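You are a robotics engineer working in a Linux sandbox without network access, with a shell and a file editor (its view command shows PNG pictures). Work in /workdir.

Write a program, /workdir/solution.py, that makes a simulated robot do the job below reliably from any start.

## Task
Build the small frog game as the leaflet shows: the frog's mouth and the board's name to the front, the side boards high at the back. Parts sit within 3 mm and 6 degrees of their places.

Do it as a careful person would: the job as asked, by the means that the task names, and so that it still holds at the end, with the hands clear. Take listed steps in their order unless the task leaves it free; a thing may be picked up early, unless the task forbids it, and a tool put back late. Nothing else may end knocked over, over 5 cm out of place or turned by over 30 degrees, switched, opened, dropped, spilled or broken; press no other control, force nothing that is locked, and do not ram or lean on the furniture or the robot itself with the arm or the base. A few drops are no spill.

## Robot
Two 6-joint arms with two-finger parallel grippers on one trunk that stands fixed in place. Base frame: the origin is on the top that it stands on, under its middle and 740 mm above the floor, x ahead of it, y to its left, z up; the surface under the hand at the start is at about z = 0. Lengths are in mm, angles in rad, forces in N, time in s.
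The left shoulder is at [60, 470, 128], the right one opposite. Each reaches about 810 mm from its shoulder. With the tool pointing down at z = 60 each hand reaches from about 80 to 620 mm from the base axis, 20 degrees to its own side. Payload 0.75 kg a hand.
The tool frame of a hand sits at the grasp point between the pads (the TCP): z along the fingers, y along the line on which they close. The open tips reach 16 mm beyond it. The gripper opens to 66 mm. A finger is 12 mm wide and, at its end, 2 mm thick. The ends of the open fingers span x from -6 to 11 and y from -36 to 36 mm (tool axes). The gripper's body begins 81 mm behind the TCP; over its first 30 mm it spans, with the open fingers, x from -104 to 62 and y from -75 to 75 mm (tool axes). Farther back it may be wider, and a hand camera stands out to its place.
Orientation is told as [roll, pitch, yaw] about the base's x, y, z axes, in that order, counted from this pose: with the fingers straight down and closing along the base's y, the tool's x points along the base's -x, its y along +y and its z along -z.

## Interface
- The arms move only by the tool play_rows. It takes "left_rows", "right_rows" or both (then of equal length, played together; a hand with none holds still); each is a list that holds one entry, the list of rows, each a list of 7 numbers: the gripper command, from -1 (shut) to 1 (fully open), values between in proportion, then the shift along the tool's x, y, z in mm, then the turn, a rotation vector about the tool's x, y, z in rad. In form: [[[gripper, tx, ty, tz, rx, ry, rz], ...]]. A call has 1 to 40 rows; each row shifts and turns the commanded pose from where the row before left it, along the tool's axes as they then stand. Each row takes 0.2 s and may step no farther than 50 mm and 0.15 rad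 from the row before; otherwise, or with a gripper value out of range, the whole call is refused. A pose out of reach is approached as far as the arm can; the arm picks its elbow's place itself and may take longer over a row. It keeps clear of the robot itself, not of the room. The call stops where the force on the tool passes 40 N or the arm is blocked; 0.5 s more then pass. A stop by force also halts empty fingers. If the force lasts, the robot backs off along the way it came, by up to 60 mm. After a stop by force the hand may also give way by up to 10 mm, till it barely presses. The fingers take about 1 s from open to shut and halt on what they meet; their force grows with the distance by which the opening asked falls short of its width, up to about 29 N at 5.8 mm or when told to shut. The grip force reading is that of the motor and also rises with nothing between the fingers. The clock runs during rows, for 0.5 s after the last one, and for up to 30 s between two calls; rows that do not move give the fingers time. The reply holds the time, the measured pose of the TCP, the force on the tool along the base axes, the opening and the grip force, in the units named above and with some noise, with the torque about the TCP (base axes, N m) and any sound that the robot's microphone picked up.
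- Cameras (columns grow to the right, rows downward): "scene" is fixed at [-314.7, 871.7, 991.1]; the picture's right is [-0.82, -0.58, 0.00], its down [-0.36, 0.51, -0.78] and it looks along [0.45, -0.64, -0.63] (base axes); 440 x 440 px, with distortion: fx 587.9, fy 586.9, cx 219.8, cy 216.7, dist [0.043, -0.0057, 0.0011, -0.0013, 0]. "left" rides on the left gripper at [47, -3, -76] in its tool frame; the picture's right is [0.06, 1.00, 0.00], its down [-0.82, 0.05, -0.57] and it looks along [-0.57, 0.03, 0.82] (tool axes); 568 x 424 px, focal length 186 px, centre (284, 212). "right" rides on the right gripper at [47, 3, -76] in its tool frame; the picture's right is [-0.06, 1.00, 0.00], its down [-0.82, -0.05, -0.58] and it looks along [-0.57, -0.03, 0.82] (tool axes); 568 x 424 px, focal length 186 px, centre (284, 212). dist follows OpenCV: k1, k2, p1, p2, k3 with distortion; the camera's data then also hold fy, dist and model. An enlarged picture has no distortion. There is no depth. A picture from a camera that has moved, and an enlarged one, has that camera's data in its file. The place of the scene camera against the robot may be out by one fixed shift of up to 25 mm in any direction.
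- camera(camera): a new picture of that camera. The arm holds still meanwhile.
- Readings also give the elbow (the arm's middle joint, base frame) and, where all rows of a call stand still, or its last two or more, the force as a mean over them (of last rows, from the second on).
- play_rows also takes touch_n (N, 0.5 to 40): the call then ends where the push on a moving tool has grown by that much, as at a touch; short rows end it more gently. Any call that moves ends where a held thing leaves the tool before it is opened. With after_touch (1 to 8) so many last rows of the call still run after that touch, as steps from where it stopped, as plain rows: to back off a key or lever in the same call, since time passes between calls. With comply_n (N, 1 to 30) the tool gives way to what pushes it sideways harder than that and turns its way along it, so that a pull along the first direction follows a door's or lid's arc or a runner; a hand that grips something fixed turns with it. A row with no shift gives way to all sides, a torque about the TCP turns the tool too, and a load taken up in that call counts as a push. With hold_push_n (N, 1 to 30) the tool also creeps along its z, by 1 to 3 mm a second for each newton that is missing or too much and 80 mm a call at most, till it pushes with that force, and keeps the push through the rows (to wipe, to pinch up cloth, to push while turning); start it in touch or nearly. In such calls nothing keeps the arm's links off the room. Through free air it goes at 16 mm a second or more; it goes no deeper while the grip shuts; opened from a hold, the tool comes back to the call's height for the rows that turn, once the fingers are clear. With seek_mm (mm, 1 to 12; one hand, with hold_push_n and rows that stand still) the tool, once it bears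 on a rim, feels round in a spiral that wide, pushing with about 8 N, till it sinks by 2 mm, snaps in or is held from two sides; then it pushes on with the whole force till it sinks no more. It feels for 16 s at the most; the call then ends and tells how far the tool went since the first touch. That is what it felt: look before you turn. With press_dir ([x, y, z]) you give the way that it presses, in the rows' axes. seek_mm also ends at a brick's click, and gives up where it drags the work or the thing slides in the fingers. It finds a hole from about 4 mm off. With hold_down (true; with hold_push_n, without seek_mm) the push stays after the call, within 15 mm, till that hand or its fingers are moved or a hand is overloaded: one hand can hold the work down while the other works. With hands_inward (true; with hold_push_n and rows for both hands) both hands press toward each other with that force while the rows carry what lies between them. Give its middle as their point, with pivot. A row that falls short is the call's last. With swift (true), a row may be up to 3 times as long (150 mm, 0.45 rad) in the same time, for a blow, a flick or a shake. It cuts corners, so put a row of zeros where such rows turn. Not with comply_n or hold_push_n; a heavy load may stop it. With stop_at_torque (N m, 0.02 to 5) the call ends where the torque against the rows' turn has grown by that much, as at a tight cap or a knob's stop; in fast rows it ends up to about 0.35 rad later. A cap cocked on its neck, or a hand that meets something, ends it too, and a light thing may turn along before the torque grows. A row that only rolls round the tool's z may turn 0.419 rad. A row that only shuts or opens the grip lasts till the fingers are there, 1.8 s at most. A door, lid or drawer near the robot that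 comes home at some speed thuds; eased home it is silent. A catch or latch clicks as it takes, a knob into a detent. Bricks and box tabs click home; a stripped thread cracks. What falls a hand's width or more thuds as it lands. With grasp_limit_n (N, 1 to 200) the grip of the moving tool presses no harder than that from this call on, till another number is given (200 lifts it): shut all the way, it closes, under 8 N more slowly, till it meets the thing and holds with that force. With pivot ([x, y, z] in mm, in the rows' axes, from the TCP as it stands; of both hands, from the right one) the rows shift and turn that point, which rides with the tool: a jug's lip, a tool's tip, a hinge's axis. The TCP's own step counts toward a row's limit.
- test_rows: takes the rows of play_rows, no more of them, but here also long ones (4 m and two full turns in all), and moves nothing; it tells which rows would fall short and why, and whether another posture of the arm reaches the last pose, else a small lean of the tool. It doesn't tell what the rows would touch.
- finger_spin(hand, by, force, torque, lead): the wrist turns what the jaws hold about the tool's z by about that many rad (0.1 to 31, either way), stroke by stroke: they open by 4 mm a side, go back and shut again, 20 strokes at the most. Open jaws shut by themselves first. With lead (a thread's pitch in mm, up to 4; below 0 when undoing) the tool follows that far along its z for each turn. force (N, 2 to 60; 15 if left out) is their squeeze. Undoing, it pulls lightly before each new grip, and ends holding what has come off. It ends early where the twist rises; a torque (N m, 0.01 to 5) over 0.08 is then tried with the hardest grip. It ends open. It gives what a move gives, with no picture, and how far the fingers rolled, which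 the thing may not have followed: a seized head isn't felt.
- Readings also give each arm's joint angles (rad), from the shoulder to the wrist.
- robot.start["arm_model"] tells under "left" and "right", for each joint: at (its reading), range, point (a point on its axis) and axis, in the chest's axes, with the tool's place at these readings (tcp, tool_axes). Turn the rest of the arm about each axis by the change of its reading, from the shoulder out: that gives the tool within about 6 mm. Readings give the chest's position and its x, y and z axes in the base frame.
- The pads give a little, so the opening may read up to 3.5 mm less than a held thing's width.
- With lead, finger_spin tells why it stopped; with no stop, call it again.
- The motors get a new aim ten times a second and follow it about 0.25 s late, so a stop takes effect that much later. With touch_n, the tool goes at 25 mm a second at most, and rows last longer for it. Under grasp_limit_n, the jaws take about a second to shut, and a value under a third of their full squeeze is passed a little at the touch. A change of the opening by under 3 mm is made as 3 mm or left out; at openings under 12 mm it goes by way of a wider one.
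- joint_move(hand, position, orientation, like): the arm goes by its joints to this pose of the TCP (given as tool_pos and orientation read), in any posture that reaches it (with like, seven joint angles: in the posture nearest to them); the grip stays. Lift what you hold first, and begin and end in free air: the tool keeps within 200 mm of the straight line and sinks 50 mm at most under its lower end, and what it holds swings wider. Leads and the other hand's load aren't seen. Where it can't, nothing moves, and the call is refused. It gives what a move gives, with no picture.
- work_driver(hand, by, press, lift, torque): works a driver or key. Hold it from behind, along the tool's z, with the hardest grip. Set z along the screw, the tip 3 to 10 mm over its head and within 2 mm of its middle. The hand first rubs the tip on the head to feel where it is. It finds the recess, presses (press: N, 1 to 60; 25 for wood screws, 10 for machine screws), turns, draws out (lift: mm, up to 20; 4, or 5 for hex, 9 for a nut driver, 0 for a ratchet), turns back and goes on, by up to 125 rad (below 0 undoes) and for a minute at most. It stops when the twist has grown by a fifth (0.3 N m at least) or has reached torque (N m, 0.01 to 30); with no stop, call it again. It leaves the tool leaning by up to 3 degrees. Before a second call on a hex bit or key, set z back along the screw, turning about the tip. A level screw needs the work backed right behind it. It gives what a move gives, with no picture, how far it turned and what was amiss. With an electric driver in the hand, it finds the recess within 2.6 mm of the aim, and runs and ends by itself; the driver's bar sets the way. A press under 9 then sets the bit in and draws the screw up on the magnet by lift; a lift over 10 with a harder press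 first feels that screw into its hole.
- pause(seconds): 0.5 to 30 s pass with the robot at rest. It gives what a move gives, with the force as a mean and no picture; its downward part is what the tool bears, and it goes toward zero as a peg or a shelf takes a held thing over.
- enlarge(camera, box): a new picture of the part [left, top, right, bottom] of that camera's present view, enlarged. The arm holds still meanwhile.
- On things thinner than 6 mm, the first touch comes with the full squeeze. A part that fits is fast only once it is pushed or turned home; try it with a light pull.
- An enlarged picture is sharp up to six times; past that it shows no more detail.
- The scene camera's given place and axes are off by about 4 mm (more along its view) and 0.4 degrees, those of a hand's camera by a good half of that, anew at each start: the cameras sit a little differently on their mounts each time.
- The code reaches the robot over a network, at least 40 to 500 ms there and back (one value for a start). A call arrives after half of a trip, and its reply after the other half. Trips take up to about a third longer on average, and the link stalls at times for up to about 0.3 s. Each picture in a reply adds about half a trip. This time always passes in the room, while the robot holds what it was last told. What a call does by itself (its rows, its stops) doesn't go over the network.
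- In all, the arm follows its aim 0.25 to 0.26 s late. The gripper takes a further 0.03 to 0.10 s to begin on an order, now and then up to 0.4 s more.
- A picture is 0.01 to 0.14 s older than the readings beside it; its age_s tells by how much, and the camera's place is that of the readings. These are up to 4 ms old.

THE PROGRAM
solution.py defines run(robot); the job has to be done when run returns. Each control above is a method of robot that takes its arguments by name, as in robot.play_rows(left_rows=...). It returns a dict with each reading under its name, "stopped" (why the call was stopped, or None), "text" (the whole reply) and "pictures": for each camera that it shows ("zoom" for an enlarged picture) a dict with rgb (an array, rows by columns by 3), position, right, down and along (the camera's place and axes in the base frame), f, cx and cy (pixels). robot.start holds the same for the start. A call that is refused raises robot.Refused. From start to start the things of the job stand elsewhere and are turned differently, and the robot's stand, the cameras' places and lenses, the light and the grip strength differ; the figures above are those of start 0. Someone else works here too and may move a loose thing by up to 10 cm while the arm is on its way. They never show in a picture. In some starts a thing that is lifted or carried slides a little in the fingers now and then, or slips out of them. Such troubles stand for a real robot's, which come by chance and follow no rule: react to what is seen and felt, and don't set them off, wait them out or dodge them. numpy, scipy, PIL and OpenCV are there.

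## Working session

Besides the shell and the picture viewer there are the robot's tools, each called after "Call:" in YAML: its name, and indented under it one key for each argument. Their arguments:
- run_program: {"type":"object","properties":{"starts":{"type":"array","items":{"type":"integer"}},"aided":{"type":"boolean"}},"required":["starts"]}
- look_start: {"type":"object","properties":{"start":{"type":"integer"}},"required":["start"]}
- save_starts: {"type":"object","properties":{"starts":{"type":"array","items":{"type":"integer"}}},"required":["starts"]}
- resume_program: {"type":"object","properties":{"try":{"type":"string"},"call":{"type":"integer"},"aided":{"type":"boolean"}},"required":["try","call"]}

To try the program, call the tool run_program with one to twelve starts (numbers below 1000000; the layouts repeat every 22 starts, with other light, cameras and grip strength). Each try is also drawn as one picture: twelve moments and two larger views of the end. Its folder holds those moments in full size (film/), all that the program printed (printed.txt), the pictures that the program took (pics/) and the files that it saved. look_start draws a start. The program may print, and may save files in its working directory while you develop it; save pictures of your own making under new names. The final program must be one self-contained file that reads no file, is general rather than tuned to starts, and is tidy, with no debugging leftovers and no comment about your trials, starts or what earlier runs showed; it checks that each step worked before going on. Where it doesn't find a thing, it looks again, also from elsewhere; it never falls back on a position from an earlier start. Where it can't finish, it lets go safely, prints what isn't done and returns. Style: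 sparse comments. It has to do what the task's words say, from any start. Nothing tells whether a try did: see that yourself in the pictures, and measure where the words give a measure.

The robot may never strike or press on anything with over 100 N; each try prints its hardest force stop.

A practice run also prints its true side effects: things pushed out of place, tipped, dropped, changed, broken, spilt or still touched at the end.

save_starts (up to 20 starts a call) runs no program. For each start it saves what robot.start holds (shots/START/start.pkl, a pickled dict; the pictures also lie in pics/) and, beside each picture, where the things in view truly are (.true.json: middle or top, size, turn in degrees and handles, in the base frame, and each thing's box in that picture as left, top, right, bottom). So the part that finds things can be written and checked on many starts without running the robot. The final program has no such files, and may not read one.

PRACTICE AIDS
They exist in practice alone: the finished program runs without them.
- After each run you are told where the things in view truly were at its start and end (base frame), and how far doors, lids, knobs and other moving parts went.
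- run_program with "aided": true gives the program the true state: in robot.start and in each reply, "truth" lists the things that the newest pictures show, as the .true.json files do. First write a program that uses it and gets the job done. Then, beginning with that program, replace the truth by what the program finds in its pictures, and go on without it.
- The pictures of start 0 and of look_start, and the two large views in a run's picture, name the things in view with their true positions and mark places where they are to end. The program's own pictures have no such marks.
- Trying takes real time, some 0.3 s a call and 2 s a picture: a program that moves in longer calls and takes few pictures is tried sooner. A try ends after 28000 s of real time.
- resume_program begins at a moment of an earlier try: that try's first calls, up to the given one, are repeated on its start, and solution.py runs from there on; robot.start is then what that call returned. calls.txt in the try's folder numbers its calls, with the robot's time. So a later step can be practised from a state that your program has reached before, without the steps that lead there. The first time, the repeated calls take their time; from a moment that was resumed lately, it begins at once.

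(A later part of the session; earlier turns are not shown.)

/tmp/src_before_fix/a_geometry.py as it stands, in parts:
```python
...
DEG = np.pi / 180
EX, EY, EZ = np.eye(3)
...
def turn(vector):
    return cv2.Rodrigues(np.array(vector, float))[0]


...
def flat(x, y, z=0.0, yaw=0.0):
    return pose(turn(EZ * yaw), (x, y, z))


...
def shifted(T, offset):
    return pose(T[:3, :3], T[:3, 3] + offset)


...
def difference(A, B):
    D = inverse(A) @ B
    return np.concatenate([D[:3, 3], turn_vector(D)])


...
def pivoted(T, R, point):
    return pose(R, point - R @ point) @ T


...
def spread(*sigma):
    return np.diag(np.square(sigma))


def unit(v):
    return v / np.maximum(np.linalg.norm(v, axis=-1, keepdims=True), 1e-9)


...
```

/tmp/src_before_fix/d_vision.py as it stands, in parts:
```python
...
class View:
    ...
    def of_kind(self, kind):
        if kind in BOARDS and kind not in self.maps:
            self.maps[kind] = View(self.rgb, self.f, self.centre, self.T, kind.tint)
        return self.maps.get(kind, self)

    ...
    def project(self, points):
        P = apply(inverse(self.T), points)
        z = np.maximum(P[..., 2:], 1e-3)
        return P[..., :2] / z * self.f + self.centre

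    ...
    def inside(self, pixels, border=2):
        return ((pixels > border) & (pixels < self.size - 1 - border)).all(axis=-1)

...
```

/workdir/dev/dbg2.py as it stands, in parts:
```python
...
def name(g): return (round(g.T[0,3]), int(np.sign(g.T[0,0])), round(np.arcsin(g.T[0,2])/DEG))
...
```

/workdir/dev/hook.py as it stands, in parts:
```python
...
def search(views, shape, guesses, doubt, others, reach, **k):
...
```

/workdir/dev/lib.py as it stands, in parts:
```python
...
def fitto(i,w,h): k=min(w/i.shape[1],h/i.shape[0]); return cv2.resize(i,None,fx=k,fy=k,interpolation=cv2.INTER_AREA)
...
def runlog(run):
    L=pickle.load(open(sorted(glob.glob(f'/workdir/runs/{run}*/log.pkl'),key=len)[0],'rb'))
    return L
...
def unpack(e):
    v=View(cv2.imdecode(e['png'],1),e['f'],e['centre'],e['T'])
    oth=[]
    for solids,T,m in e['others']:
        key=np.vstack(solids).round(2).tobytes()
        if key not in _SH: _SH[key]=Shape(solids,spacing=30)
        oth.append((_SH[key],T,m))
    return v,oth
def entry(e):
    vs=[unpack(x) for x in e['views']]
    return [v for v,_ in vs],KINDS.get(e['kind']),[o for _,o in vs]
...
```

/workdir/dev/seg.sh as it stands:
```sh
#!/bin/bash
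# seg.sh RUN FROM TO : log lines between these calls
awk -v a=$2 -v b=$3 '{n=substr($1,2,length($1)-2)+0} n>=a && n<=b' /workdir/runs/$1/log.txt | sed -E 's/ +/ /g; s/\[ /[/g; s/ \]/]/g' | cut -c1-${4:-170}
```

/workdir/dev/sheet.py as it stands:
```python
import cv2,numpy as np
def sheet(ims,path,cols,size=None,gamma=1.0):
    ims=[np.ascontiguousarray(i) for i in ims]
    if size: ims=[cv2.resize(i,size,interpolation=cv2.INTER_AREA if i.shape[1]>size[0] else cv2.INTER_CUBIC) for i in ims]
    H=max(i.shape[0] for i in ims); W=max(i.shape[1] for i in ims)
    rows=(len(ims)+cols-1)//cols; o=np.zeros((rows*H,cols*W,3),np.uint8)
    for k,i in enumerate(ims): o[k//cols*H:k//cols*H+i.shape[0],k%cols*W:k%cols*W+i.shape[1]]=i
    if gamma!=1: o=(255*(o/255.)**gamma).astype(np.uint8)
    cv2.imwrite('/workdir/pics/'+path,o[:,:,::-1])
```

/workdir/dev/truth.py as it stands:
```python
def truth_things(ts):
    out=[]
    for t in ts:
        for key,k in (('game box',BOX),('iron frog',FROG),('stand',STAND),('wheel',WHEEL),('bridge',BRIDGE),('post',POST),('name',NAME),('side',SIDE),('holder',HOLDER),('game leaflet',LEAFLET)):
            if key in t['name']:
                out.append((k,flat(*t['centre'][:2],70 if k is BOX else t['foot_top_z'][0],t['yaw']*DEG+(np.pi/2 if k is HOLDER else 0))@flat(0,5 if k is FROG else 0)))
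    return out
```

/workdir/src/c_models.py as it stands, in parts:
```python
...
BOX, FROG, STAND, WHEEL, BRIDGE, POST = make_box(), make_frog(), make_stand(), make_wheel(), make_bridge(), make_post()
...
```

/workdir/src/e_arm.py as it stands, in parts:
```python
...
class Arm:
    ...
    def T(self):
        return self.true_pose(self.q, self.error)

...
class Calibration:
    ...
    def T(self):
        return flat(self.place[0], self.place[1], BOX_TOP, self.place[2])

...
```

```bash
cd /workdir && dev/seg.sh 027_start19 45 70 170 | cut -c1-170 | head -40; dev/seg.sh 027_start19 228 262 170 | cut -c1-170 | head -40; python - <<'P'
exec(open('dev/lib.py').read())
L=runlog('027_start19'); ids=[i for i,e in enumerate(L) if e['tag']=='tile' and e['call'] in (64,69,230)]
ims=[fitto(unpack(L[i]['views'][0])[0].rgb,568,424) for i in ids]
L=runlog('027_start17'); ims+=[unpack(L[i]['views'][0])[0].rgb for i in (21,47)]
L=runlog('027_start4'); 
sheet(ims,'a.png',3)
P
```

```text
[45] #20 tile left [293.4 202. 301.9] []
[45] ADMIT side board share 0.89 n 205 fill 0.93 [370.1 328.9 6.4] | vs truth [4.1 3.1 0.4] [0.3 -0.2 -0.6]
[45] ADMIT side board share 0.97 n 205 fill 0.95 [348. 286.5 6.6] | vs truth [3.8 3.6 0.6] [0.7 -0.4 -0.6]
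[45] PLAN frog right from [114.1 -150.4 -0.1] to [229.1 65.7 70.] tilt 15 cost 3.2 t 160
[46] travel left [290.1 470.2 270.] off [-3.6 -0.3 -3.6] [-0. 0.1 -0.7]
[47] travel right [88.1 -165.3 96.7] off [2.8 -1. -4.2] [-0.4 0.2 -0.1]
[48] #21 sight_standing frog share 0.77 n 421 moved [0.3 0.8 -0.4] [0.1 -0.2 -0.1] | vs truth [0.5 1.5 -0.5] [0.2 -0. 0.2]
[52] settle 0.8/2.0
[53] settle 0.8/1.5
[54] grip right 0 -> 33.0
[56] STOP stopped in row 15 (right hand): the held thing left the tool; the commanded pose is now the measured one [287.2, 468.1, 271.3] [118.7, -118.4, 247.4] 66.0 0.0
[56] TROUBLE stopped in row 15 (right hand): the held thing left the tool; the commanded pose is now the measured one t 186
[58] grip left 66.0 -> 66.0
[60] grip right 66.0 -> 66.0
[60] SCAN [126.5 -102.1 217.7] ['frog']
[61] travel right [128.4 -114.6 241.9] off [-6.2 1.1 -1.] [-0.5 -1.8 0.9]
[62] #22 tile right [98.7 -142.8 316.6] []
[63] travel right [152.1 -54.6 302.9] off [-1.2 1.1 -0.9] [0.1 0. 0.1]
[64] #23 tile right [132.9 -40.1 386.9] []
[64] lead frog share 0.95 n 121 fill 0.98 [-92. -143. -0.2] | vs truth [-2.3 -1.2 -0.2] [-0.1 -0. -0.4]
[66] travel right [-119.5 -132.9 151.8] off [-2.7 -1.6 -1.5] [-0.4 0.6 -0.3]
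[67] #24 tile right [-113.6 -79.2 220.] []
[68] travel right [-3.1 -177.9 233.] off [0.1 -0.1 2.] [0.1 -0.3 0.2]
[69] #25 tile right [23.5 -179.5 314.5] []
[69] lead frog share 0.90 n 184 fill 0.97 [-92.8 -144.1 -0.1] | vs truth [-1.1 -0.6 -0.1] [-0. -0.2 -0.2]
[70] travel right [-93.7 -149.8 154.4] off [-0.7 -3.8 -1.6] [0.4 0.3 -0.]
[228] #96 tile left [308.4 139.1 376.1] []
[229] travel left [138.1 160.9 307.9] off [3.5 -2.2 0.4] [-0.2 0.2 0.]
[230] #97 tile left [190.1 199.6 371.8] []
[230] lead frog share 0.68 n 110 fill 0.92 [-91.5 -143.8 -0.] | vs truth [-2.3 -0.2 -0.] [0. 0. 0.6]
[231] travel left [290.1 470.2 270.] off [-5. -0.9 -0.2] [-0.4 -0.5 0.4]
[232] travel right [-119.1 -133.8 152.] off [5.7 1.6 -8.1] [-0.2 1.8 0.5]
[233] #98 tile right [-107.5 -74. 227.1] []
[234] travel left [354.1 172.2 282.] off [-3.5 1.5 -0.] [-0.5 -0.4 -0.8]
[235] #99 tile left [372. 174.5 367.4] []
[236] travel left [349.6 280. 282.4] off [0.7 -3.5 -0.6] [0.4 -0.1 -0.6]
[237] #100 tile left [374.2 269.5 367.9] []
[237] lead frog share 0.60 n 91 fill 0.62 [149.6 157.4 0.1] | vs truth [-366.4 -128. 0.1] [0.1 -0.1 60.6]
[239] travel right [290.1 -469.8 270.] off [2.3 1.5 3.6] [-1.4 0.6 -0.6]
[240] travel left [290.1 470.2 270.] off [-1.4 0.3 -0.2] [0.1 -0.5 0.9]
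[241] travel left [89. 96.2 237.5] off [11.3 -2.3 0.] [0.3 0.6 -0.1]
[242] #101 tile left [93.1 168.3 300.8] []
[243] travel left [290.1 470.2 270.] off [-9.2 0.5 -3.6] [-0.2 -0.6 0.5]
[244] travel right [230.2 -121.8 241.9] off [-0.5 -1.9 -4.7] [0.2 1.1 0.4]
[245] #102 tile right [270.1 -104.9 322.5] []
[246] travel right [290.1 -469.8 270.] off [0.4 -1.2 3.1] [-0.7 0.7 -0.2]
[247] travel left [354.1 292.2 282.] off [-1.1 0.2 0.8] [-0.3 -0.7 -1.]
[248] #103 tile left [373.9 292. 367.5] []
[248] lead frog share 0.51 n 93 fill 0.26 [548.3 133.9 -0.2] | vs truth [-692.1 103.3 -0.2] [0.2 -0. 143.5]
[249] travel left [92.8 157.7 236.7] off [8.8 1. -3.1] [0.3 -0.4 0.5]
[250] #104 tile left [80.5 225.7 305.5] []
[251] travel left [324.9 276.3 238.] off [1.6 6.8 3.6] [0.4 0.2 -0.7]
[252] #105 tile left [355.1 332.9 297.4] []
[253] travel left [78.1 220.9 237.9] off [0.8 -4.2 -4.] [-0.6 -0.3 0.5]
[254] #106 tile left [127.8 261.8 305.5] []
[255] travel left [384.9 276.3 238.] off [1. 3.5 5.6] [0.7 0.5 -0.1]
[256] #107 tile left [412.2 332.4 295.3] []
[257] travel right [115.4 -129.8 234.9] off [4.2 -2.6 -2.5] [-1.1 -0.1 -0.]
[258] #108 tile right [113.1 -86.5 315.3] []
[258] ADMIT frog share 0.87 n 385 fill 0.85 [-92.4 -142.8 -0.7] | vs truth [-2.1 -1.5 -0.7] [0.5 0.2 -0.7]
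[258] PLAN frog right from [-92.4 -142.8 -0.7] to [229.1 65.7 70.] tilt 15 cost 5.6 t 659
[259] travel left [290.1 470.2 270.] off [-6.7 -1. -2.1] [0.3 -1. 0.6]
[261] travel right [-111.1 -112.7 94.5] off [0.6 -2.1 -0.] [0.7 0. -0.3]
[262] #109 sight_standing frog share 0.90 n 333 moved [0.2 1.5 -0.4] [0.3 -0.3 0.] | vs truth [-1.9 -0. -1.1] [0.8 -0.1 -0.7]
```

View /workdir/pics/a.png

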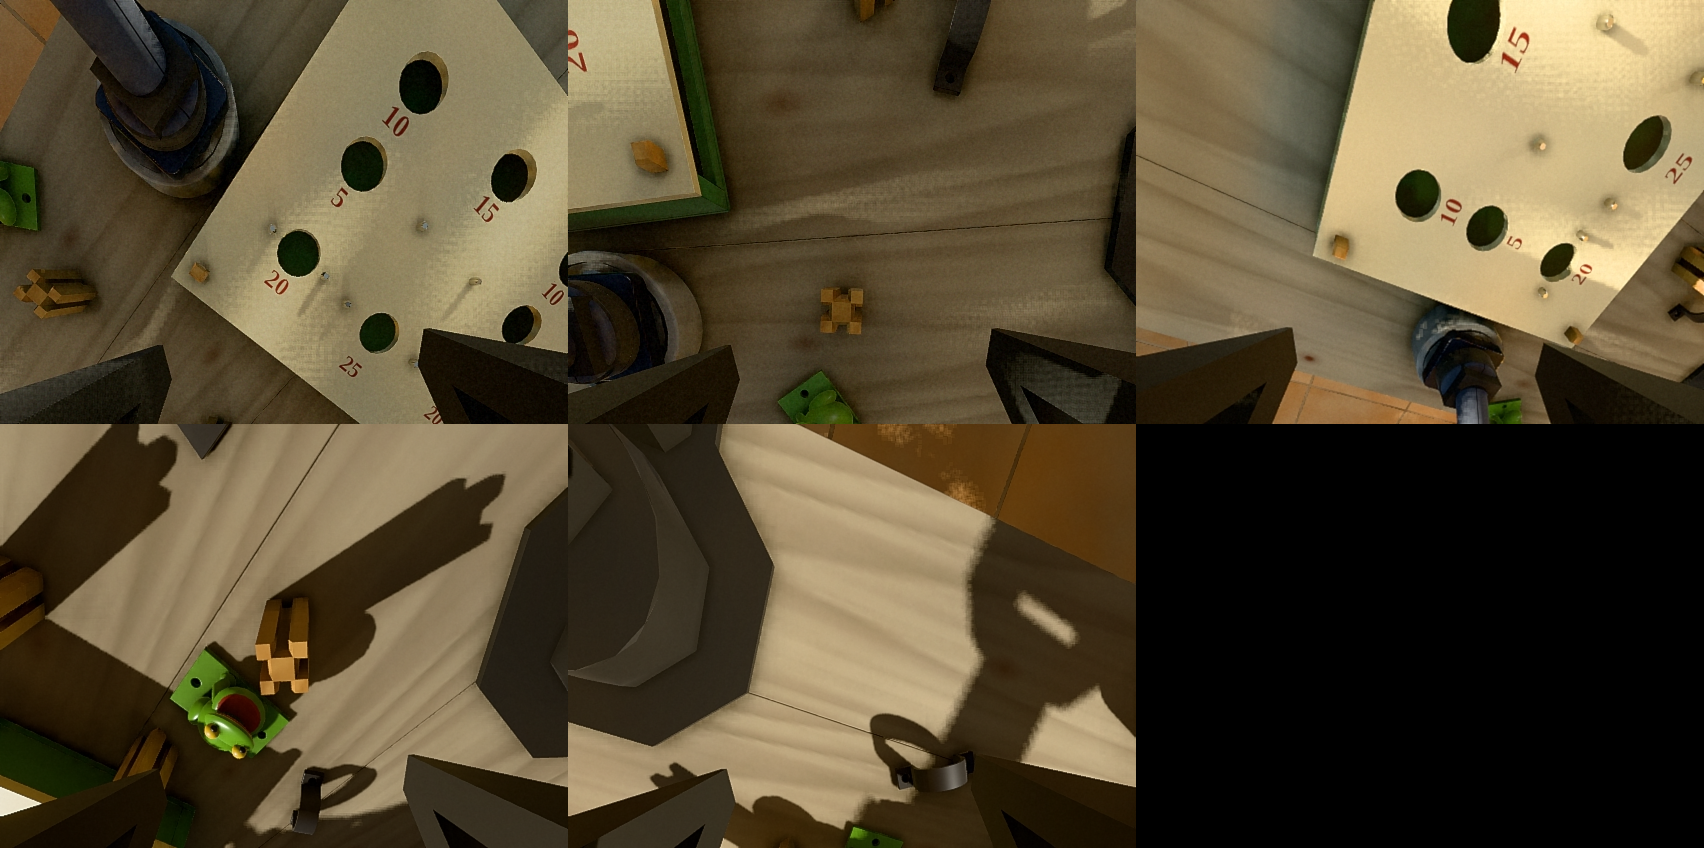

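```bash
cd /workdir && dev/seg.sh 027_start0 84 120 150 | grep -vE "settle|travel|grip left"; echo; dev/seg.sh 027_start14 66 112 150 | grep -vE "settle|travel|grip left"
```

```text
[86] #32 sight_box box share 0.99 n 221 moved [0.3 0.6 -0.2] [0. 0.1 -0.] | vs truth [-1.1 3.1 -0.2] [0. 0.1 0.4]
[87] #33 sight_held frog share 0.86 n 264 moved [-1.3 1. 0.4] [-0.7 0.2 0.7] | vs truth [-0.6 0.7 0.4] [-0.7 -0.3 0.3]
[89] #34 sight_box box share 0.98 n 197 moved [0.2 -0.5 0.1] [-0. 0. 0.] | vs truth [-1.3 2.3 0.1] [-0. 0. 0.4]
[90] #35 sight_held frog share 0.81 n 265 moved [-0.1 -0.1 -0.3] [-0.4 -0.1 -0.1] | vs truth [-1.3 0.1 -0.4] [-0.5 -0. 1.2]
[95] lower 4.5 at [2.5 -1.5 9.] [0.1 -0.7 -0.7] F [-1.1 0.6 8.3] w 32.0
[96] circle 4.5 at [-0.5 0.3 8.] [0.2 -0.2 -0.6] F [-3.2 5. 0.4] w 31.7
[97] circle 4.5 at [-0.4 -0.8 5.4] [-0.1 -0.2 -0.2] F [-2.3 2.8 2.3] w 31.5
[98] lower -4 at [0.7 -0.6 4.3] [-0. -0.6 -0.1] F [-2.7 -0.7 12.1] w 31.5
[99] circle -4 at [1. -0.8 4.6] [0.5 -1.2 -0.3] F [-1.8 1.9 13.5] w 31.2
[100] circle -4 at [0.9 -0.9 4.6] [0.4 -1.4 -0.2] F [-3.7 2.2 13.6] w 31.2
[101] circle -4 at [0.8 -0.6 4.8] [0.5 -1.3 -0.7] F [-0.9 -2.5 3.1] w 31.2
[102] circle -4 at [0.8 -0.9 4.7] [0.4 -1.5 -0.7] F [-2.1 0.2 11.2] w 31.2
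[103] circle -4 at [0.4 -0.8 4.8] [0.4 -1.5 -1.] F [-1.8 -2.2 5.9] w 31.2
[103] BLOCKED
[104] TROUBLE the frog won't go in t 288
[107] grip right 61.9 -> 61.9
[107] PLAN frog left from [261.2 74.4 92.7] to [261.1 76.5 70.] tilt 2 cost 7.2 t 292
[109] #36 sight_box box share 0.99 n 211 moved [-0.1 -0.2 -0.4] [0. 0.1 0.] | vs truth [-1.7 2.2 -0.4] [0. 0.1 0.5]
[110] #37 sight_held frog share 0.85 n 245 moved [-2.1 3.9 4.3] [1.1 4.7 -2.7] | vs truth [-4.2 1.6 4.] [1. 4.5 0.6]
[112] #38 sight_box box share 1.00 n 155 moved [0.2 0.4 0.] [0. -0. -0.] | vs truth [-1.5 2.7 0.] [0. -0. 0.5]
[113] #39 sight_held frog share 0.87 n 242 moved [-0.1 -0.1 0.1] [-0.1 0.5 -0.1] | vs truth [-1.2 0.9 0.2] [-0. 0.5 0.7]
[116] lower 4.5 at [-1.8 0.7 3.] [0.2 0.1 0.1] F [1.2 -0.4 -1.7] w 31.2
[117] lower -4 at [-1.5 0.9 0.1] [0.2 0.1 0.2] F [-0.4 1.9 9.7] w 31.2

[67] #27 sight_box box share 0.99 n 292 moved [-0.1 -0.2 0.1] [0. -0.1 0.] | vs truth [3.3 -4.4 0.1] [0. -0.1 0.4]
[68] #28 sight_held frog share 0.90 n 162 moved [0.3 1.8 1.2] [0.3 0. 0.3] | vs truth [3.9 -5. 0.6] [1.1 0.1 -0.1]
[71] #29 sight_box box share 0.98 n 278 moved [-0.3 0. -0.1] [0. -0. -0.] | vs truth [3.1 -4.1 -0.1] [0. -0. 0.4]
[72] #30 sight_held frog share 0.89 n 163 moved [0.1 -0.1 -0.3] [-0.1 -0.1 -0.1] | vs truth [3.8 -5.3 -0.1] [0. 0. 0.1]
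[77] lower 4.5 at [0.4 -0.8 10.5] [-0.4 -0.6 0.2] F [1.6 1.7 -1.1] w 37.8
[78] circle 4.5 at [0.5 1.2 13.9] [-0.3 -0.7 -0.2] F [0.2 2.1 -2.4] w 37.5
[79] circle 4.5 at [-0.4 1.2 14.1] [-0.2 -0.6 -0.] F [0.7 3.5 -2.9] w 37.2
[80] circle 4.5 at [0.6 -2.2 9.6] [-0.4 -0.6 -0.1] F [2.3 4.9 -2.9] w 37.0
[81] circle 4.5 at [-0.2 -2.1 11.5] [-0.5 -1.2 -0.3] F [2.4 0.9 -5.9] w 33.5
[82] circle 4.5 at [-0.6 -1.7 10.1] [-0.5 -1. -0.1] F [4.4 8. -2.] w 33.3
[83] circle 4.5 at [-0.9 -1.6 8.7] [-0.7 -0.9 -0.2] F [2.9 7.8 -2.6] w 33.2
[84] circle 4.5 at [-1.4 -0.5 10.] [-0.7 -0.8 -0.6] F [3.5 1.9 -3.6] w 33.0
[84] BLOCKED
[85] TROUBLE the frog won't go in t 333
[88] PLAN frog right from [309.9 61.2 93.5] to [310. 63.5 70.] tilt 29 cost 10.1 t 336
[90] #31 sight_box box share 0.97 n 342 moved [-0.2 0. 0.1] [0.1 -0. 0.] | vs truth [3.9 -4.7 0.1] [0.1 -0. 0.4]
[91] #32 sight_held frog share 0.92 n 169 moved [0.9 -0.8 -2.6] [-7.4 -2.6 1.1] | vs truth [5.2 -10. 5.4] [-7.5 -3.6 0.3]
[91] TROUBLE the frog has shifted in the hand t 338
[94] PLAN frog right from [310.2 64.1 113.1] to [251.6 -3. 70.] tilt 28 cost 11.8 stop t 343
[97] #33 sight_box box share 0.99 n 197 moved [-0.5 0.9 -0.6] [-0.1 0. 0.1] | vs truth [3.5 -3.8 -0.6] [-0.1 0. 0.4]
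[98] #34 sight_held frog share 0.88 n 169 moved [0. 0.2 0.7] [-0.1 0. 0.1] | vs truth [-6.5 -1.8 -0.1] [0.7 0.5 -0.3]
[100] #35 sight_box box share 1.00 n 139 moved [-0.2 -0.1 0.1] [-0. 0.1 -0.] | vs truth [3.9 -4.9 0.1] [-0. 0.1 0.4]
[101] #36 sight_held frog share 0.85 n 169 moved [0. 0.2 -0.4] [0. 0. -0.] | vs truth [-6. -1.6 0.6] [-0.1 0.2 -0.1]
[105] lower -4 at [0.2 -0.8 -0.] [-0.3 0. -0.] F [-1.3 -0.3 2.8] w 33.0
[107] grip right 50 -> 50.0
[108] PLAN frog left from [251.8 -3.1 70.] to [310. 63.4 70.] tilt 0 cost 1.1 t 371
[111] #37 sight_box box share 0.97 n 281 moved [-0.5 0.1 -0.2] [-0. -0. -0.] | vs truth [3.6 -4.7 -0.2] [-0. -0. 0.4]
[112] #38 sight_standing frog share 0.81 n 370 moved [0.9 0.1 -0.6] [0.2 -0.1 0.] | vs truth [-5.9 -2. -0.6] [0.2 -0.1 0.2]
```

```bash
cd /workdir && dev/seg.sh 027_start8 112 146 150 | grep -vE "settle|travel|grip left"; echo; dev/seg.sh 027_start3 398 436 150 | grep -vE "settle|travel|grip left|sight_box"; echo;  dev/seg.sh 027_start19 524 556 150 | grep -vE "settle|travel|grip left|sight_box"
```

```text
[112] #47 sight_box box share 0.97 n 382 moved [0.6 1. 0.9] [-0.1 0.1 -0.2] | vs truth [-1.8 2.1 0.9] [-0.1 0.1 -0.2]
[113] #48 sight_held frog share 0.90 n 243 moved [-1.6 0.2 0.7] [1. 0.4 0.3] | vs truth [-2.4 0.6 0.7] [1.4 -0.3 -0.2]
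[116] #49 sight_box box share 0.95 n 341 moved [-0. 0.1 -0.1] [0.1 0. 0.] | vs truth [-2.8 1.4 -0.1] [0.1 0. -0.]
[117] #50 sight_held frog share 0.83 n 243 moved [0.1 -0.1 -0.1] [-0.1 -0.1 0.1] | vs truth [-2.4 -0.4 0.] [-0.6 -0.3 0.1]
[122] lower 4.5 at [-1.4 1.2 10.3] [0.7 0.5 0.3] F [-0.3 3.9 5.3] w 31.5
[123] circle 4.5 at [-1.3 1.8 10.] [0.5 0.7 0.3] F [2.4 4.2 -3.8] w 31.5
[124] circle 4.5 at [-1.3 -0.3 10.1] [0.5 0.9 0.3] F [-2.2 -2.4 -1.4] w 31.5
[125] circle 4.5 at [1.1 0.1 9.6] [0.8 0.7 0.3] F [-1.9 -6.1 -3.3] w 31.5
[126] circle 4.5 at [-0.6 -1.3 8.3] [0.8 0.7 0.6] F [-1.4 -3.4 -2.3] w 31.5
[127] circle 4.5 at [-0.3 -0.3 8.2] [0.6 0.7 0.2] F [-2.1 -0.2 0.4] w 31.5
[128] circle 4.5 at [-0.1 -0.7 8.1] [0.8 0.8 0.4] F [-2. 0.8 3.] w 31.5
[129] circle 4.5 at [0.5 1. 8.7] [1. 0.7 0.3] F [-1.9 -4. -1.7] w 31.5
[129] BLOCKED
[130] TROUBLE the frog won't go in t 438
[133] PLAN frog right from [372.2 25.5 88.5] to [370.4 27.3 70.] tilt 28 cost 8.0 t 441
[135] #51 sight_box box share 0.96 n 409 moved [0.3 0.3 0.3] [-0. -0. -0.] | vs truth [-2.5 1.7 0.3] [-0. -0. -0.1]
[136] #52 sight_held frog share 0.84 n 245 moved [0.2 3.3 3.2] [7. -0.3 -0.3] | vs truth [-2.1 4.2 4.2] [7.3 -0.6 0.5]
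[138] #53 sight_box box share 0.94 n 321 moved [0.2 -0.4 -0.2] [0.1 0. 0.] | vs truth [-2.6 1. -0.2] [0.1 0. -0.]
[139] #54 sight_held frog share 0.84 n 244 moved [-0.1 -0.3 0.7] [-0.2 0. 0.] | vs truth [-2.6 -1.1 0.2] [-0.3 0.1 -0.1]
[142] lower 4.5 at [-2.6 -0.4 5.6] [0.4 0.5 0.4] F [0.8 2.3 -1.5] w 31.5
[143] lower -4 at [-2.7 -0.1 -0.7] [0.8 0.2 0.3] F [-0.9 4.9 7.4] w 31.5
[145] grip right 50 -> 50.5

[401] #126 sight_held name board share 0.92 n 314 moved [15.4 1.3 -0.6] [1.1 -0.1 -0.2] | vs truth [-4. -4. 5.1] [0.2 1.9 0.3]
[405] #128 sight_held name board share 0.91 n 313 moved [-0.2 -0.2 0.3] [-0.1 -0. -0.1] | vs truth [-2.6 -4. 1.8] [-0.2 0.5 -0.2]
[410] lower 63 at [0.2 -0.3 65.] [0.1 -0.2 0.2] F [3.8 -3.6 3.2] w 5.2
[411] lower 51 at [-0.1 -0.4 54.1] [0.4 -0.6 0.3] F [3.4 -4.4 3.9] w 5.2
[413] #129 sight_held name board share 0.93 n 316 moved [-10.7 -0.8 -1.2] [0.1 9.2 -0.1] | vs truth [-10.3 -4.1 20.8] [0.4 8.6 0.1]
[413] BLOCKED
[414] TROUBLE the name board won't go in t 819
[417] grip right 50.1 -> 50.1
[417] PLAN name board left from [385.1 67. 169.5] to [385.2 55.3 70.] tilt 15 cost 8.0 t 822
[424] #132 sight_held name board share 0.85 n 299 moved [-0.4 -0.5 -1.] [-0.3 0.1 -0.1] | vs truth [-2.2 -4.6 0.1] [-0.4 0.2 -0.5]
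[428] #134 sight_held name board share 0.88 n 326 moved [-0. -0.1 0.1] [0.1 -0.1 -0.1] | vs truth [-1.7 -4.3 0.1] [0.1 -0.1 -0.1]
[433] lower 63 at [-0.1 1.6 66.8] [0.2 -0.1 -0.1] F [2.8 -2.2 0.6] w 5.2
[434] circle 63 at [0.6 -0.6 63.8] [-0.1 -0. -0.1] F [-2. 3. -2.7] w 5.2
[435] lower 51 at [-0.9 -0.3 51.8] [0.2 -0. 0.1] F [3.1 -4.6 0.9] w 5.2

[526] #182 sight_held post share 0.94 n 177 moved [1.4 -0.4 1.4] [0.2 -0.3 -0.2] | vs truth [3.6 0.5 1.1] [0.3 -0.8 -0.7]
[528] box sighting REJECTED
[529] #184 sight_held post share 0.90 n 177 moved [-0.1 -0. -0.1] [-0. -0. 0.] | vs truth [4.2 0.9 -0.2] [0.1 -0.2 -0.4]
[532] lower 11 at [-0. -0.2 17.8] [0.5 0. -0.2] F [0.2 -2.9 14.6] w 25.2
[533] circle 11 at [0.4 2.3 17.8] [0.9 -0.1 -0.] F [-0.6 -6.8 6.5] w 25.2
[534] circle 11 at [0. 1.4 17.7] [1.2 0. -0.3] F [0. -4. 7.4] w 25.2
[535] circle 11 at [-0.5 1.4 17.7] [1.6 -0.3 -0.1] F [-1. -5.9 11.] w 25.2
[536] circle 11 at [-0.3 2. 17.5] [1.5 -0.1 -0.1] F [-0.7 -2.1 10.3] w 25.2
[537] circle 11 at [0.3 0. 17.3] [1.5 -0.3 0.1] F [0.8 -3.3 10.5] w 25.2
[538] circle 11 at [-0.7 0.2 17.6] [1.4 0.1 -0.1] F [-1. -4.1 12.3] w 25.2
[539] circle 11 at [0.6 1.7 17.1] [1.7 -0.2 -0.] F [-0.7 -3. 11.8] w 25.2
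[539] BLOCKED
[540] TROUBLE the post won't go in t 1160
[543] PLAN post right from [87. -68.9 98.3] to [86.4 -71. 70.] tilt 2 cost 2.0 t 1163
[546] #186 sight_held post share 0.97 n 156 moved [0.9 -0.7 0.5] [-1.4 -0.9 0.1] | vs truth [1.9 -2.8 0.6] [-1.3 -0.7 -0.3]
[549] #188 sight_held post share 0.95 n 157 moved [-0.2 0.1 -0.2] [-0. 0.1 -0.] | vs truth [1.2 -1.4 0.4] [0.1 -0.1 -0.3]
[552] lower 11 at [1.3 -1.1 12.5] [-0.1 -0.5 -0.2] F [0.8 1.8 2.8] w 25.2
[553] lower -4 at [1.8 -1.3 0.2] [-0.3 -0.7 0.] F [2.3 1.3 10.4] w 25.2
[555] grip right 38 -> 38.1
```

```bash
cd /workdir && dev/seg.sh 027_start19 648 680 170 | grep -vE "settle|travel|grip left 6|grip right 6"; echo; dev/seg.sh 027_start15 325 383 170 | grep -E "standing|PLAN|TROU|grip left 0"; echo; cat runs/027_start*/log.txt | grep -E "sight_standing (side|name)" | sed -E 's/ +/ /g; s/\[ /[/g; s/ \]/]/g' | awk '{print $7}' | sort | tr '\n' ' '
```

```text
[650] #212 sight_box box share 0.96 n 251 moved [1.5 -0.4 1.3] [0.7 -0.4 0.1] | vs truth [4.6 0.5 1.3] [0.6 -0.4 -0.4]
[651] #213 inspect side board share 0.95 n 112 moved [-0. -0.1 0.3] [0. -0.3 0.2] | vs truth [0.1 -3.2 0.3] [0. -0.3 -0.3]
[651] inspected side board turned 0.0 [([369.0, 60.0, 104.0], 93.0, 0)]
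[651] PLAN side board left from [348. 286.5 6.6] to [320. 60. 200.] tilt 15 cost 31.1 handover t 1350
[653] #214 sight_standing side board share 0.93 n 43 moved [-15.2 0.7 0.5] [0. -0.1 -0.2] | vs truth [-11. 3.4 1.] [0.7 -0.4 0.2]
[653] TROUBLE the side board has moved t 1359
[655] grip left 41.9 -> 41.8
[657] PLAN side board left from [334.9 294.1 7.] to [200. -60. 200.] tilt 28 cost 27.5 handover t 1364
[659] #215 sight_standing side board share 0.97 n 50 moved [-13.5 -0.2 0.4] [0. -0.1 0.2] | vs truth [-24.5 3.1 1.3] [0.8 -0.6 0.3]
[659] TROUBLE the side board has moved t 1367
[661] grip left 41.9 -> 41.8
[663] PLAN side board left from [322.9 300.2 7.3] to [86.4 47.8 70.] tilt 29 cost 13.1 t 1372
[665] #216 sight_standing side board share 1.00 n 132 moved [28.9 -1. -0.2] [-0.2 -0.1 -0.] | vs truth [4.5 2.3 1.4] [0.6 -0.6 0.3]
[665] TROUBLE the side board has moved t 1381
[667] grip left 41.9 -> 41.8
[669] PLAN side board left from [348. 285.9 7.4] to [320. 60. 200.] tilt 14 cost 37.1 handover t 1386
[671] #217 sight_standing side board share 1.00 n 38 moved [-1.7 1.1 -0.] [-0. -0. -0.3] | vs truth [2.8 3.4 1.4] [0.6 -0.6 0.]
[675] grip left 0 -> 4.8
[680] #218 sight_held side board share 0.96 n 233 moved [2.2 -0.1 -1.3] [-0.8 0.6 -0.1] | vs truth [1.1 -4.2 1.7] [-1.4 0.4 -0.5]

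[330] PLAN name board left from [263.1 275.8 5.5] to [460.5 -41.2 70.] tilt 40 cost 10.4 t 660
[333] #105 sight_standing name board share 0.39 n 195 moved [-56.8 -3.4 -0.2] [-0.7 -0. -1.3] | vs truth [-61.9 -2.2 -0.5] [-1.7 0.1 -2.5]
[333] #106 sight_standing name board share 0.83 n 103 moved [3.5 -10.6 0.8] [-4.3 -0. -0.3] | vs truth [-1.7 -10.6 0.4] [-5.3 0.2 -1.4]
[340] grip left 0 -> 5.4
[376] PLAN side board left from [259.4 232.3 6.] to [320. 0. 200.] tilt 15 cost 16.8 handover t 731
[379] #117 sight_standing side board share 0.42 n 89 moved [-8.2 -16.5 -0.] [0.2 -0.2 -1.7] | vs truth [-7.2 3.3 -0.2] [1.1 -0.3 -1.7]
[379] #118 sight_standing side board share 1.00 n 100 moved [-3.6 -13.9 -1.6] [9.9 -0.4 -0.1] | vs truth [-2.6 5.9 -1.7] [10.8 -0.5 -0.1]
[379] TROUBLE the side board has moved t 744
[383] TROUBLE no way to bring the side board to its seat t 749

0.39 0.42 0.83 0.85 0.90 0.93 0.95 0.96 0.96 0.97 0.97 0.98 0.98 0.99 0.99 0.99 0.99 0.99 0.99 1.00 1.00 1.00 1.00 1.00 1.00 1.00 1.00 1.00 1.00 1.00 1.00 1.00 1.00 1.00 
```

```bash
cd /workdir && cat > /tmp/t_b.py <<'P'
exec(open('/workdir/dev/lib.py').read())
import os
ims=[]
for run in sorted(os.listdir('/workdir/runs')):
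    if not run.startswith('027'): continue
    L=runlog(run); last=None
    for i,e in enumerate(L):
        if e['tag']=='sight_standing' and 'board' in e['kind'] and e['call']!=last:
            last=e['call']
            vs,k,oth=entry(e); v=vs[0].of_kind(k); T=e['guesses'][0]
            U=min((U@flat(0,0,0,a) for K,U in truth_things(e['truth']) if K is k for a in (0,)),key=lambda U:np.linalg.norm((U-T)[:3,3]))
            out=[]
            for doubt,keep in ((spread(3,10,1.5,.012,.012,.05),9),):
                g=[pivoted(shifted(T,dy*T[:3,1]),turn(EZ*a),T[:3,3]) for dy in (0,) for a in (0,.03,-.03)]
                f=search([v],k.shape,g,doubt,oth,10,keep=keep)
                d=difference(U,f.T); out.append(f'{f.share:.2f} n{f.count} {d[:3].round(1)} {(d[3:]/DEG).round(1)}')
            d=difference(U,T); d2=difference(U,e['fit'])
            print(run[9:],i,k.name[:4],'prior',d[:3].round(1),(d[3:]/DEG).round(1),'| old',round(e['share'],2),d2[:3].round(1),'| new',*out)
P
python /tmp/t_b.py | sed -E 's/ +/ /g; s/\[ /[/g; s/ \]/]/g'
```

```text
0 112 name prior [1. 4. 0.3] [1. -0.2 0.8] | old 0.99 [7.5 2.6 0.] | new 0.99 n143 [2.2 2.5 -0.2] [-0.1 -0.3 0.5]
0 121 side prior [0.8 3.8 -0.1] [-0.3 -0.5 0.8] | old 1.0 [-0.5 2.9 0.9] | new 1.00 n73 [-0.4 2.9 0.9] [-0.3 -0.6 0.5]
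1 96 name prior [0. -0.5 1.5] [0.7 -0.1 0.7] | old 0.98 [-2.8 -1.3 1.1] | new 0.99 n138 [-0.9 -1.3 1.3] [-0.3 -0. 0.1]
1 105 side prior [0.1 0.4 -0.4] [0.2 -0.2 0.7] | old 0.97 [-2.8 0.7 -1.6] | new 0.96 n73 [0.8 0.7 -1.7] [0.2 -0. 0.4]
1 115 side prior [0.7 0.6 -0.3] [0.6 -0.3 0.6] | old 0.99 [-1.7 1.1 -1.1] | new 0.97 n117 [1.3 1.1 -1.3] [0.6 -0.2 0.4]
14 156 name prior [2.7 4.2 0.7] [-0.6 0.2 0.] | old 1.0 [0.7 4.3 0.8] | new 1.00 n121 [1.6 4.3 0.6] [-0.2 0.3 0.1]
14 173 side prior [3.7 4.5 0.3] [0.3 -0.2 -0.1] | old 1.0 [2.7 4.6 0.8] | new 1.00 n51 [2.8 4.6 0.8] [0.3 -0.3 0.1]
14 184 side prior [3.3 4.4 0.4] [0.3 -0.2 -0.1] | old 1.0 [1.3 4.5 0.9] | new 1.00 n77 [1.8 4.5 0.5] [0.4 -0.1 0.1]
15 105 name prior [-5. 0. -0.5] [-1. 0.1 -1.2] | old 0.39 [-61.9 -2.2 -0.5] | new 0.98 n119 [-2.5 -0.6 0.2] [-0.2 0. -0.1]
15 117 side prior [1. 19.8 0.] [0.8 -0.1 0.] | old 0.42 [-7.2 3.3 -0.2] | new 0.33 n90 [1. 14.5 -0.] [0.9 -0.1 0.3]
16 105 name prior [-6.3 2.9 0.2] [0.8 -0. 0.6] | old 0.9 [-26.2 7.2 0.1] | new 0.86 n128 [-5.7 7. 0.3] [2.7 -0.1 0.5]
16 114 side prior [-4. -3.7 -0.2] [-0.5 -0.3 0.7] | old 1.0 [-11.5 2.7 -0.5] | new 0.99 n94 [-5.5 2.7 -0.7] [1.2 -0.1 0.1]
16 123 side prior [-3.7 -5. 0.4] [-0.9 -0.4 0.8] | old 1.0 [-6.3 3.6 0.2] | new 0.98 n92 [-4.1 3.6 0.1] [1.3 -0.3 0.4]
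17 220 name prior [3.7 0.6 0.6] [-0. 0.1 0.4] | old 0.85 [12.4 -0.1 0.7] | new 0.87 n110 [3.7 -3.3 0.6] [-1.6 -0. 0.2]
17 233 side prior [4.6 1.5 0.3] [0.8 -0.1 -0.4] | old 0.98 [28.9 -0.7 0.3] | new 0.99 n92 [6.9 -1.2 -0.4] [-0.5 -0.4 -0.2]
17 242 side prior [4.4 -1.7 0.] [-0.3 -0.2 0.3] | old 0.99 [5.6 -0.7 -1.5] | new 0.96 n101 [4.2 -0.4 -0.5] [0.3 -0. 0.6]
19 191 name prior [4.9 1.3 1.3] [-0.7 0. -0.6] | old 1.0 [2.7 3.1 1.1] | new 1.00 n132 [3.6 3.1 0.8] [-0.2 0.2 -0.6]
19 195 name prior [3.3 -5.4 1.4] [-10.3 0.4 -0.2] | old 1.0 [4.8 -7.3 1.8] | new 0.99 n135 [2.5 -7.3 1.6] [-11.2 0.1 -0.4]
19 204 side prior [3.2 2.7 0.4] [0.3 -0.2 0.4] | old 0.99 [0.6 2.8 1.2] | new 0.99 n75 [1.3 2.9 0.8] [0.3 -0.2 0.2]
19 214 side prior [4.2 2.8 0.6] [0.7 -0.4 0.4] | old 0.93 [-11. 3.4 1.] | new 0.96 n51 [3. 3.5 1.] [0.7 -0.5 0.1]
19 215 side prior [-11. 3.4 1.] [0.7 -0.4 0.2] | old 0.97 [-24.5 3.1 1.3] | new 0.97 n58 [-11.4 3.3 1.6] [0.7 -0.6 0.2]
19 216 side prior [-24.5 3.1 1.3] [0.8 -0.6 0.3] | old 1.0 [4.5 2.3 1.4] | new 0.84 n118 [-25.1 2.5 1.2] [0.8 -0.6 0.3]
19 217 side prior [4.5 2.3 1.4] [0.6 -0.6 0.3] | old 1.0 [2.8 3.4 1.4] | new 1.00 n38 [2.9 3.4 1.3] [0.6 -0.7 0.]
2 109 name prior [0.6 -0.2 0.8] [-0.1 0. 0.7] | old 1.0 [-4.5 -2.1 0.8] | new 0.99 n93 [-0.4 -2. 1.1] [0. 0.2 0.4]
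2 118 side prior [0.8 0.3 1.3] [-0.1 -0.3 0.7] | old 0.96 [-1.1 -1.6 1.7] | new 0.97 n68 [-0.9 -1.6 1.5] [-0.1 -0.3 0.4]
2 129 side prior [1. -0.3 1.1] [-0.6 -0.4 0.8] | old 0.96 [-2.8 -2.2 1.9] | new 0.92 n81 [0.6 -2.2 1.8] [-0.6 -0.4 0.3]
3 123 name prior [-5.3 2. -1.4] [-0.3 -0. -0.3] | old 0.99 [-20.7 2. -0.3] | new 1.00 n98 [-5.7 2.1 -0.6] [-0.2 0. -0.5]
3 139 side prior [-3. 3.7 0.1] [0.6 -0.5 -0.2] | old 1.0 [-3.2 2.1 1.1] | new 1.00 n75 [-3.1 2.2 1.1] [0.6 -0.5 -0.4]
3 149 side prior [-3.2 3.6 -0.] [0.6 -0.3 -0.1] | old 1.0 [-5.1 2.3 -0.3] | new 0.99 n104 [-4.1 2.3 0.] [-0.4 -0.1 -0.9]
8 120 name prior [-0.4 0.1 0.6] [-0.6 -0.2 0.2] | old 0.99 [0.2 2.2 -0.7] | new 0.99 n187 [0.1 2.2 -0.7] [0.1 -0.3 -0.]
8 130 side prior [0.3 -1.1 -0.4] [-0.7 -0.4 1.3] | old 1.0 [-1.8 1.5 0.4] | new 0.98 n65 [-1.6 1.5 0.2] [-0.7 -0.5 0.4]
8 143 side prior [1.9 -0.8 0.5] [-0.4 -0.1 1.1] | old 0.95 [-2. 2. 0.2] | new 0.91 n86 [1.9 1.9 0.3] [0.1 -0.1 0.6]
```

```bash
cd /workdir && cat > /tmp/t_rest.py <<'P'
exec(open('/workdir/dev/lib.py').read())
def rests(shape):
    hulls=[ConvexHull(s) for s in shape.solids]
    com=np.average([s.mean(0) for s in shape.solids],axis=0,weights=[h.volume for h in hulls])
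    hull=ConvexHull(shape.corners); eq=hull.equations
    # steepest descent from many directions
    out={}
    rng=np.random.default_rng(0)
    for d in unit(rng.normal(size=(3000,3))):
        for _ in range(200):
            P=shape.corners[hull.vertices]-com
            h=P@d; p=P[h.argmax()]
            d=unit(d-0.03*unit(p-(p@d)*d))
        k=(eq[:,:3]@d).argmax(); key=tuple(np.round(eq[k,:3],2)+0); out[key]=out.get(key,0)+1
    print('com',com.round(1))
    for k,v in sorted(out.items(),key=lambda x:-x[1]):
        if v>8: print('  down',np.array(k),'lean %.0f'%(np.arccos(-k[2])/DEG),'share %.3f'%(v/3000),'h %.1f'%((shape.corners-com)@unit(np.array(k))).max())
for k in (FROG,STAND,BRIDGE,POST): print(k.name); rests(k.shape)
P
python /tmp/t_rest.py; dev/seg.sh 027_start4 383 400 220 | grep tile | head -3; tail -5 runs/022_start14/log.txt | grep END | grep -oE "'(green name|red side|wooden)[^)]*\)"; python - <<'P'
exec(open('/workdir/dev/lib.py').read())
L=runlog('027_start4'); ims=[]
for i,e in enumerate(L):
    if e['tag']=='tile' and e['call']>383:
        t=[t for t in e['truth'] if t['tilt']>60]
        v,_=unpack(e['views'][0])
        if t:
            c=np.array(t[0]['centre']); uv=v.project(c)
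            if v.inside(uv,50):
                d=np.linalg.norm(c-v.T[:3,3]); u,w=uv.astype(int); ims.append((d,i,cv2.resize(v.rgb[w-50:w+50,u-50:u+50],None,fx=4,fy=4,interpolation=cv2.INTER_CUBIC))); 
ims.sort(key=lambda x:x[0]); print(t,[(round(d),i) for d,i,_ in ims])
sheet([i for _,_,i in ims[:8]],'a.png',4)
P
```

```text
frog
com [-0.  -0.6 20.7]
  down [0.   0.77 0.64] lean 130 share 0.312 h 22.2
  down [ 0.  0. -1.] lean 0 share 0.220 h 20.7
  down [0.91 0.   0.42] lean 115 share 0.128 h 29.4
  down [-0.91  0.    0.42] lean 115 share 0.120 h 29.4
  down [ 0.   -0.95 -0.31] lean 72 share 0.089 h 28.8
  down [-0.46 -0.83  0.31] lean 108 share 0.049 h 32.8
  down [ 0.46 -0.83  0.31] lean 108 share 0.042 h 32.8
  down [-0.08  0.78  0.62] lean 128 share 0.008 h 22.3
  down [-0.16 -0.92  0.35] lean 110 share 0.008 h 34.2
  down [0.08 0.78 0.62] lean 128 share 0.006 h 22.3
  down [ 0.16 -0.92  0.35] lean 110 share 0.004 h 34.2
  down [-0.18 -0.92  0.35] lean 110 share 0.004 h 34.1
  down [ 0.18 -0.92  0.35] lean 110 share 0.004 h 34.1
mill stand
com [-0.   0.   7.7]
  down [ 0.  0. -1.] lean 0 share 0.369 h 7.7
  down [ 0.   -0.95  0.31] lean 108 share 0.212 h 21.3
  down [0.   0.95 0.31] lean 108 share 0.212 h 21.3
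  down [0. 0. 1.] lean 180 share 0.067 h 35.0
  down [-0.93  0.    0.38] lean 112 share 0.063 h 41.9
  down [0.93 0.   0.38] lean 112 share 0.060 h 41.9
  down [ 0. -1.  0.] lean 90 share 0.009 h 23.0
  down [0. 1. 0.] lean 90 share 0.008 h 23.0
bridge
com [ 0.   0.  14.6]
  down [ 0. -1.  0.] lean 90 share 0.307 h 9.0
  down [0. 1. 0.] lean 90 share 0.307 h 9.0
  down [ 0.  0. -1.] lean 0 share 0.149 h 14.6
  down [-0.83  0.    0.56] lean 124 share 0.078 h 22.5
  down [0.83 0.   0.56] lean 124 share 0.074 h 22.5
  down [0.38 0.   0.92] lean 157 share 0.016 h 23.5
  down [-0.61  0.    0.79] lean 142 share 0.015 h 23.1
  down [-0.13  0.    0.99] lean 172 share 0.015 h 23.7
  down [0.61 0.   0.79] lean 142 share 0.014 h 23.1
  down [-0.38  0.    0.92] lean 157 share 0.013 h 23.5
  down [0.13 0.   0.99] lean 172 share 0.011 h 23.7
post
com [-0.   0.  45.3]
  down [1. 0. 0.] lean 90 share 0.236 h 13.0
  down [-1.  0.  0.] lean 90 share 0.232 h 13.0
  down [0. 1. 0.] lean 90 share 0.222 h 13.0
  down [ 0. -1.  0.] lean 90 share 0.219 h 13.0
  down [0. 0. 1.] lean 180 share 0.071 h 24.7
  down [ 0.  0. -1.] lean 0 share 0.019 h 45.3
[389] #116 tile right [376. -182.3 322.1] [('grooved corner post', [490.0, -178.0, 13.0], 177.0, 90), ('brass paddle wheel', [270.0, 95.0, 103.0], 4.0, 9)]
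[391] #117 tile right [460.4 -247.8 222.1] [('grooved corner post', [490.0, -178.0, 13.0], 177.0, 90), ('brass paddle wheel', [270.0, 95.0, 103.0], 4.0, 9)]
[393] #118 tile right [498.2 -252.8 318.1] [('grooved corner post', [490.0, -178.0, 13.0], 177.0, 90), ('brass paddle wheel', [270.0, 95.0, 103.0], 4.0, 9)]
'green name board', [177.0, 25.0, 68.0], -179.0, 89)
'red side board', [362.0, 352.0, 40.0], 2.0, 0)
'red side board', [364.0, 304.0, 40.0], 2.0, 0)
'wooden board holder', [362.0, 352.0, 10.0], -88.0, 0)
[{'name': 'grooved corner post', 'centre': [490.0, -178.0, 13.0], 'size': [26.0, 26.0, 70.0], 'yaw': 177.0, 'tilt': 90, 'foot_top_z': [0.0, 26.0]}] [(222, 117), (230, 160), (296, 212), (297, 180), (308, 242), (314, 118), (325, 198), (330, 116), (358, 253)]
```

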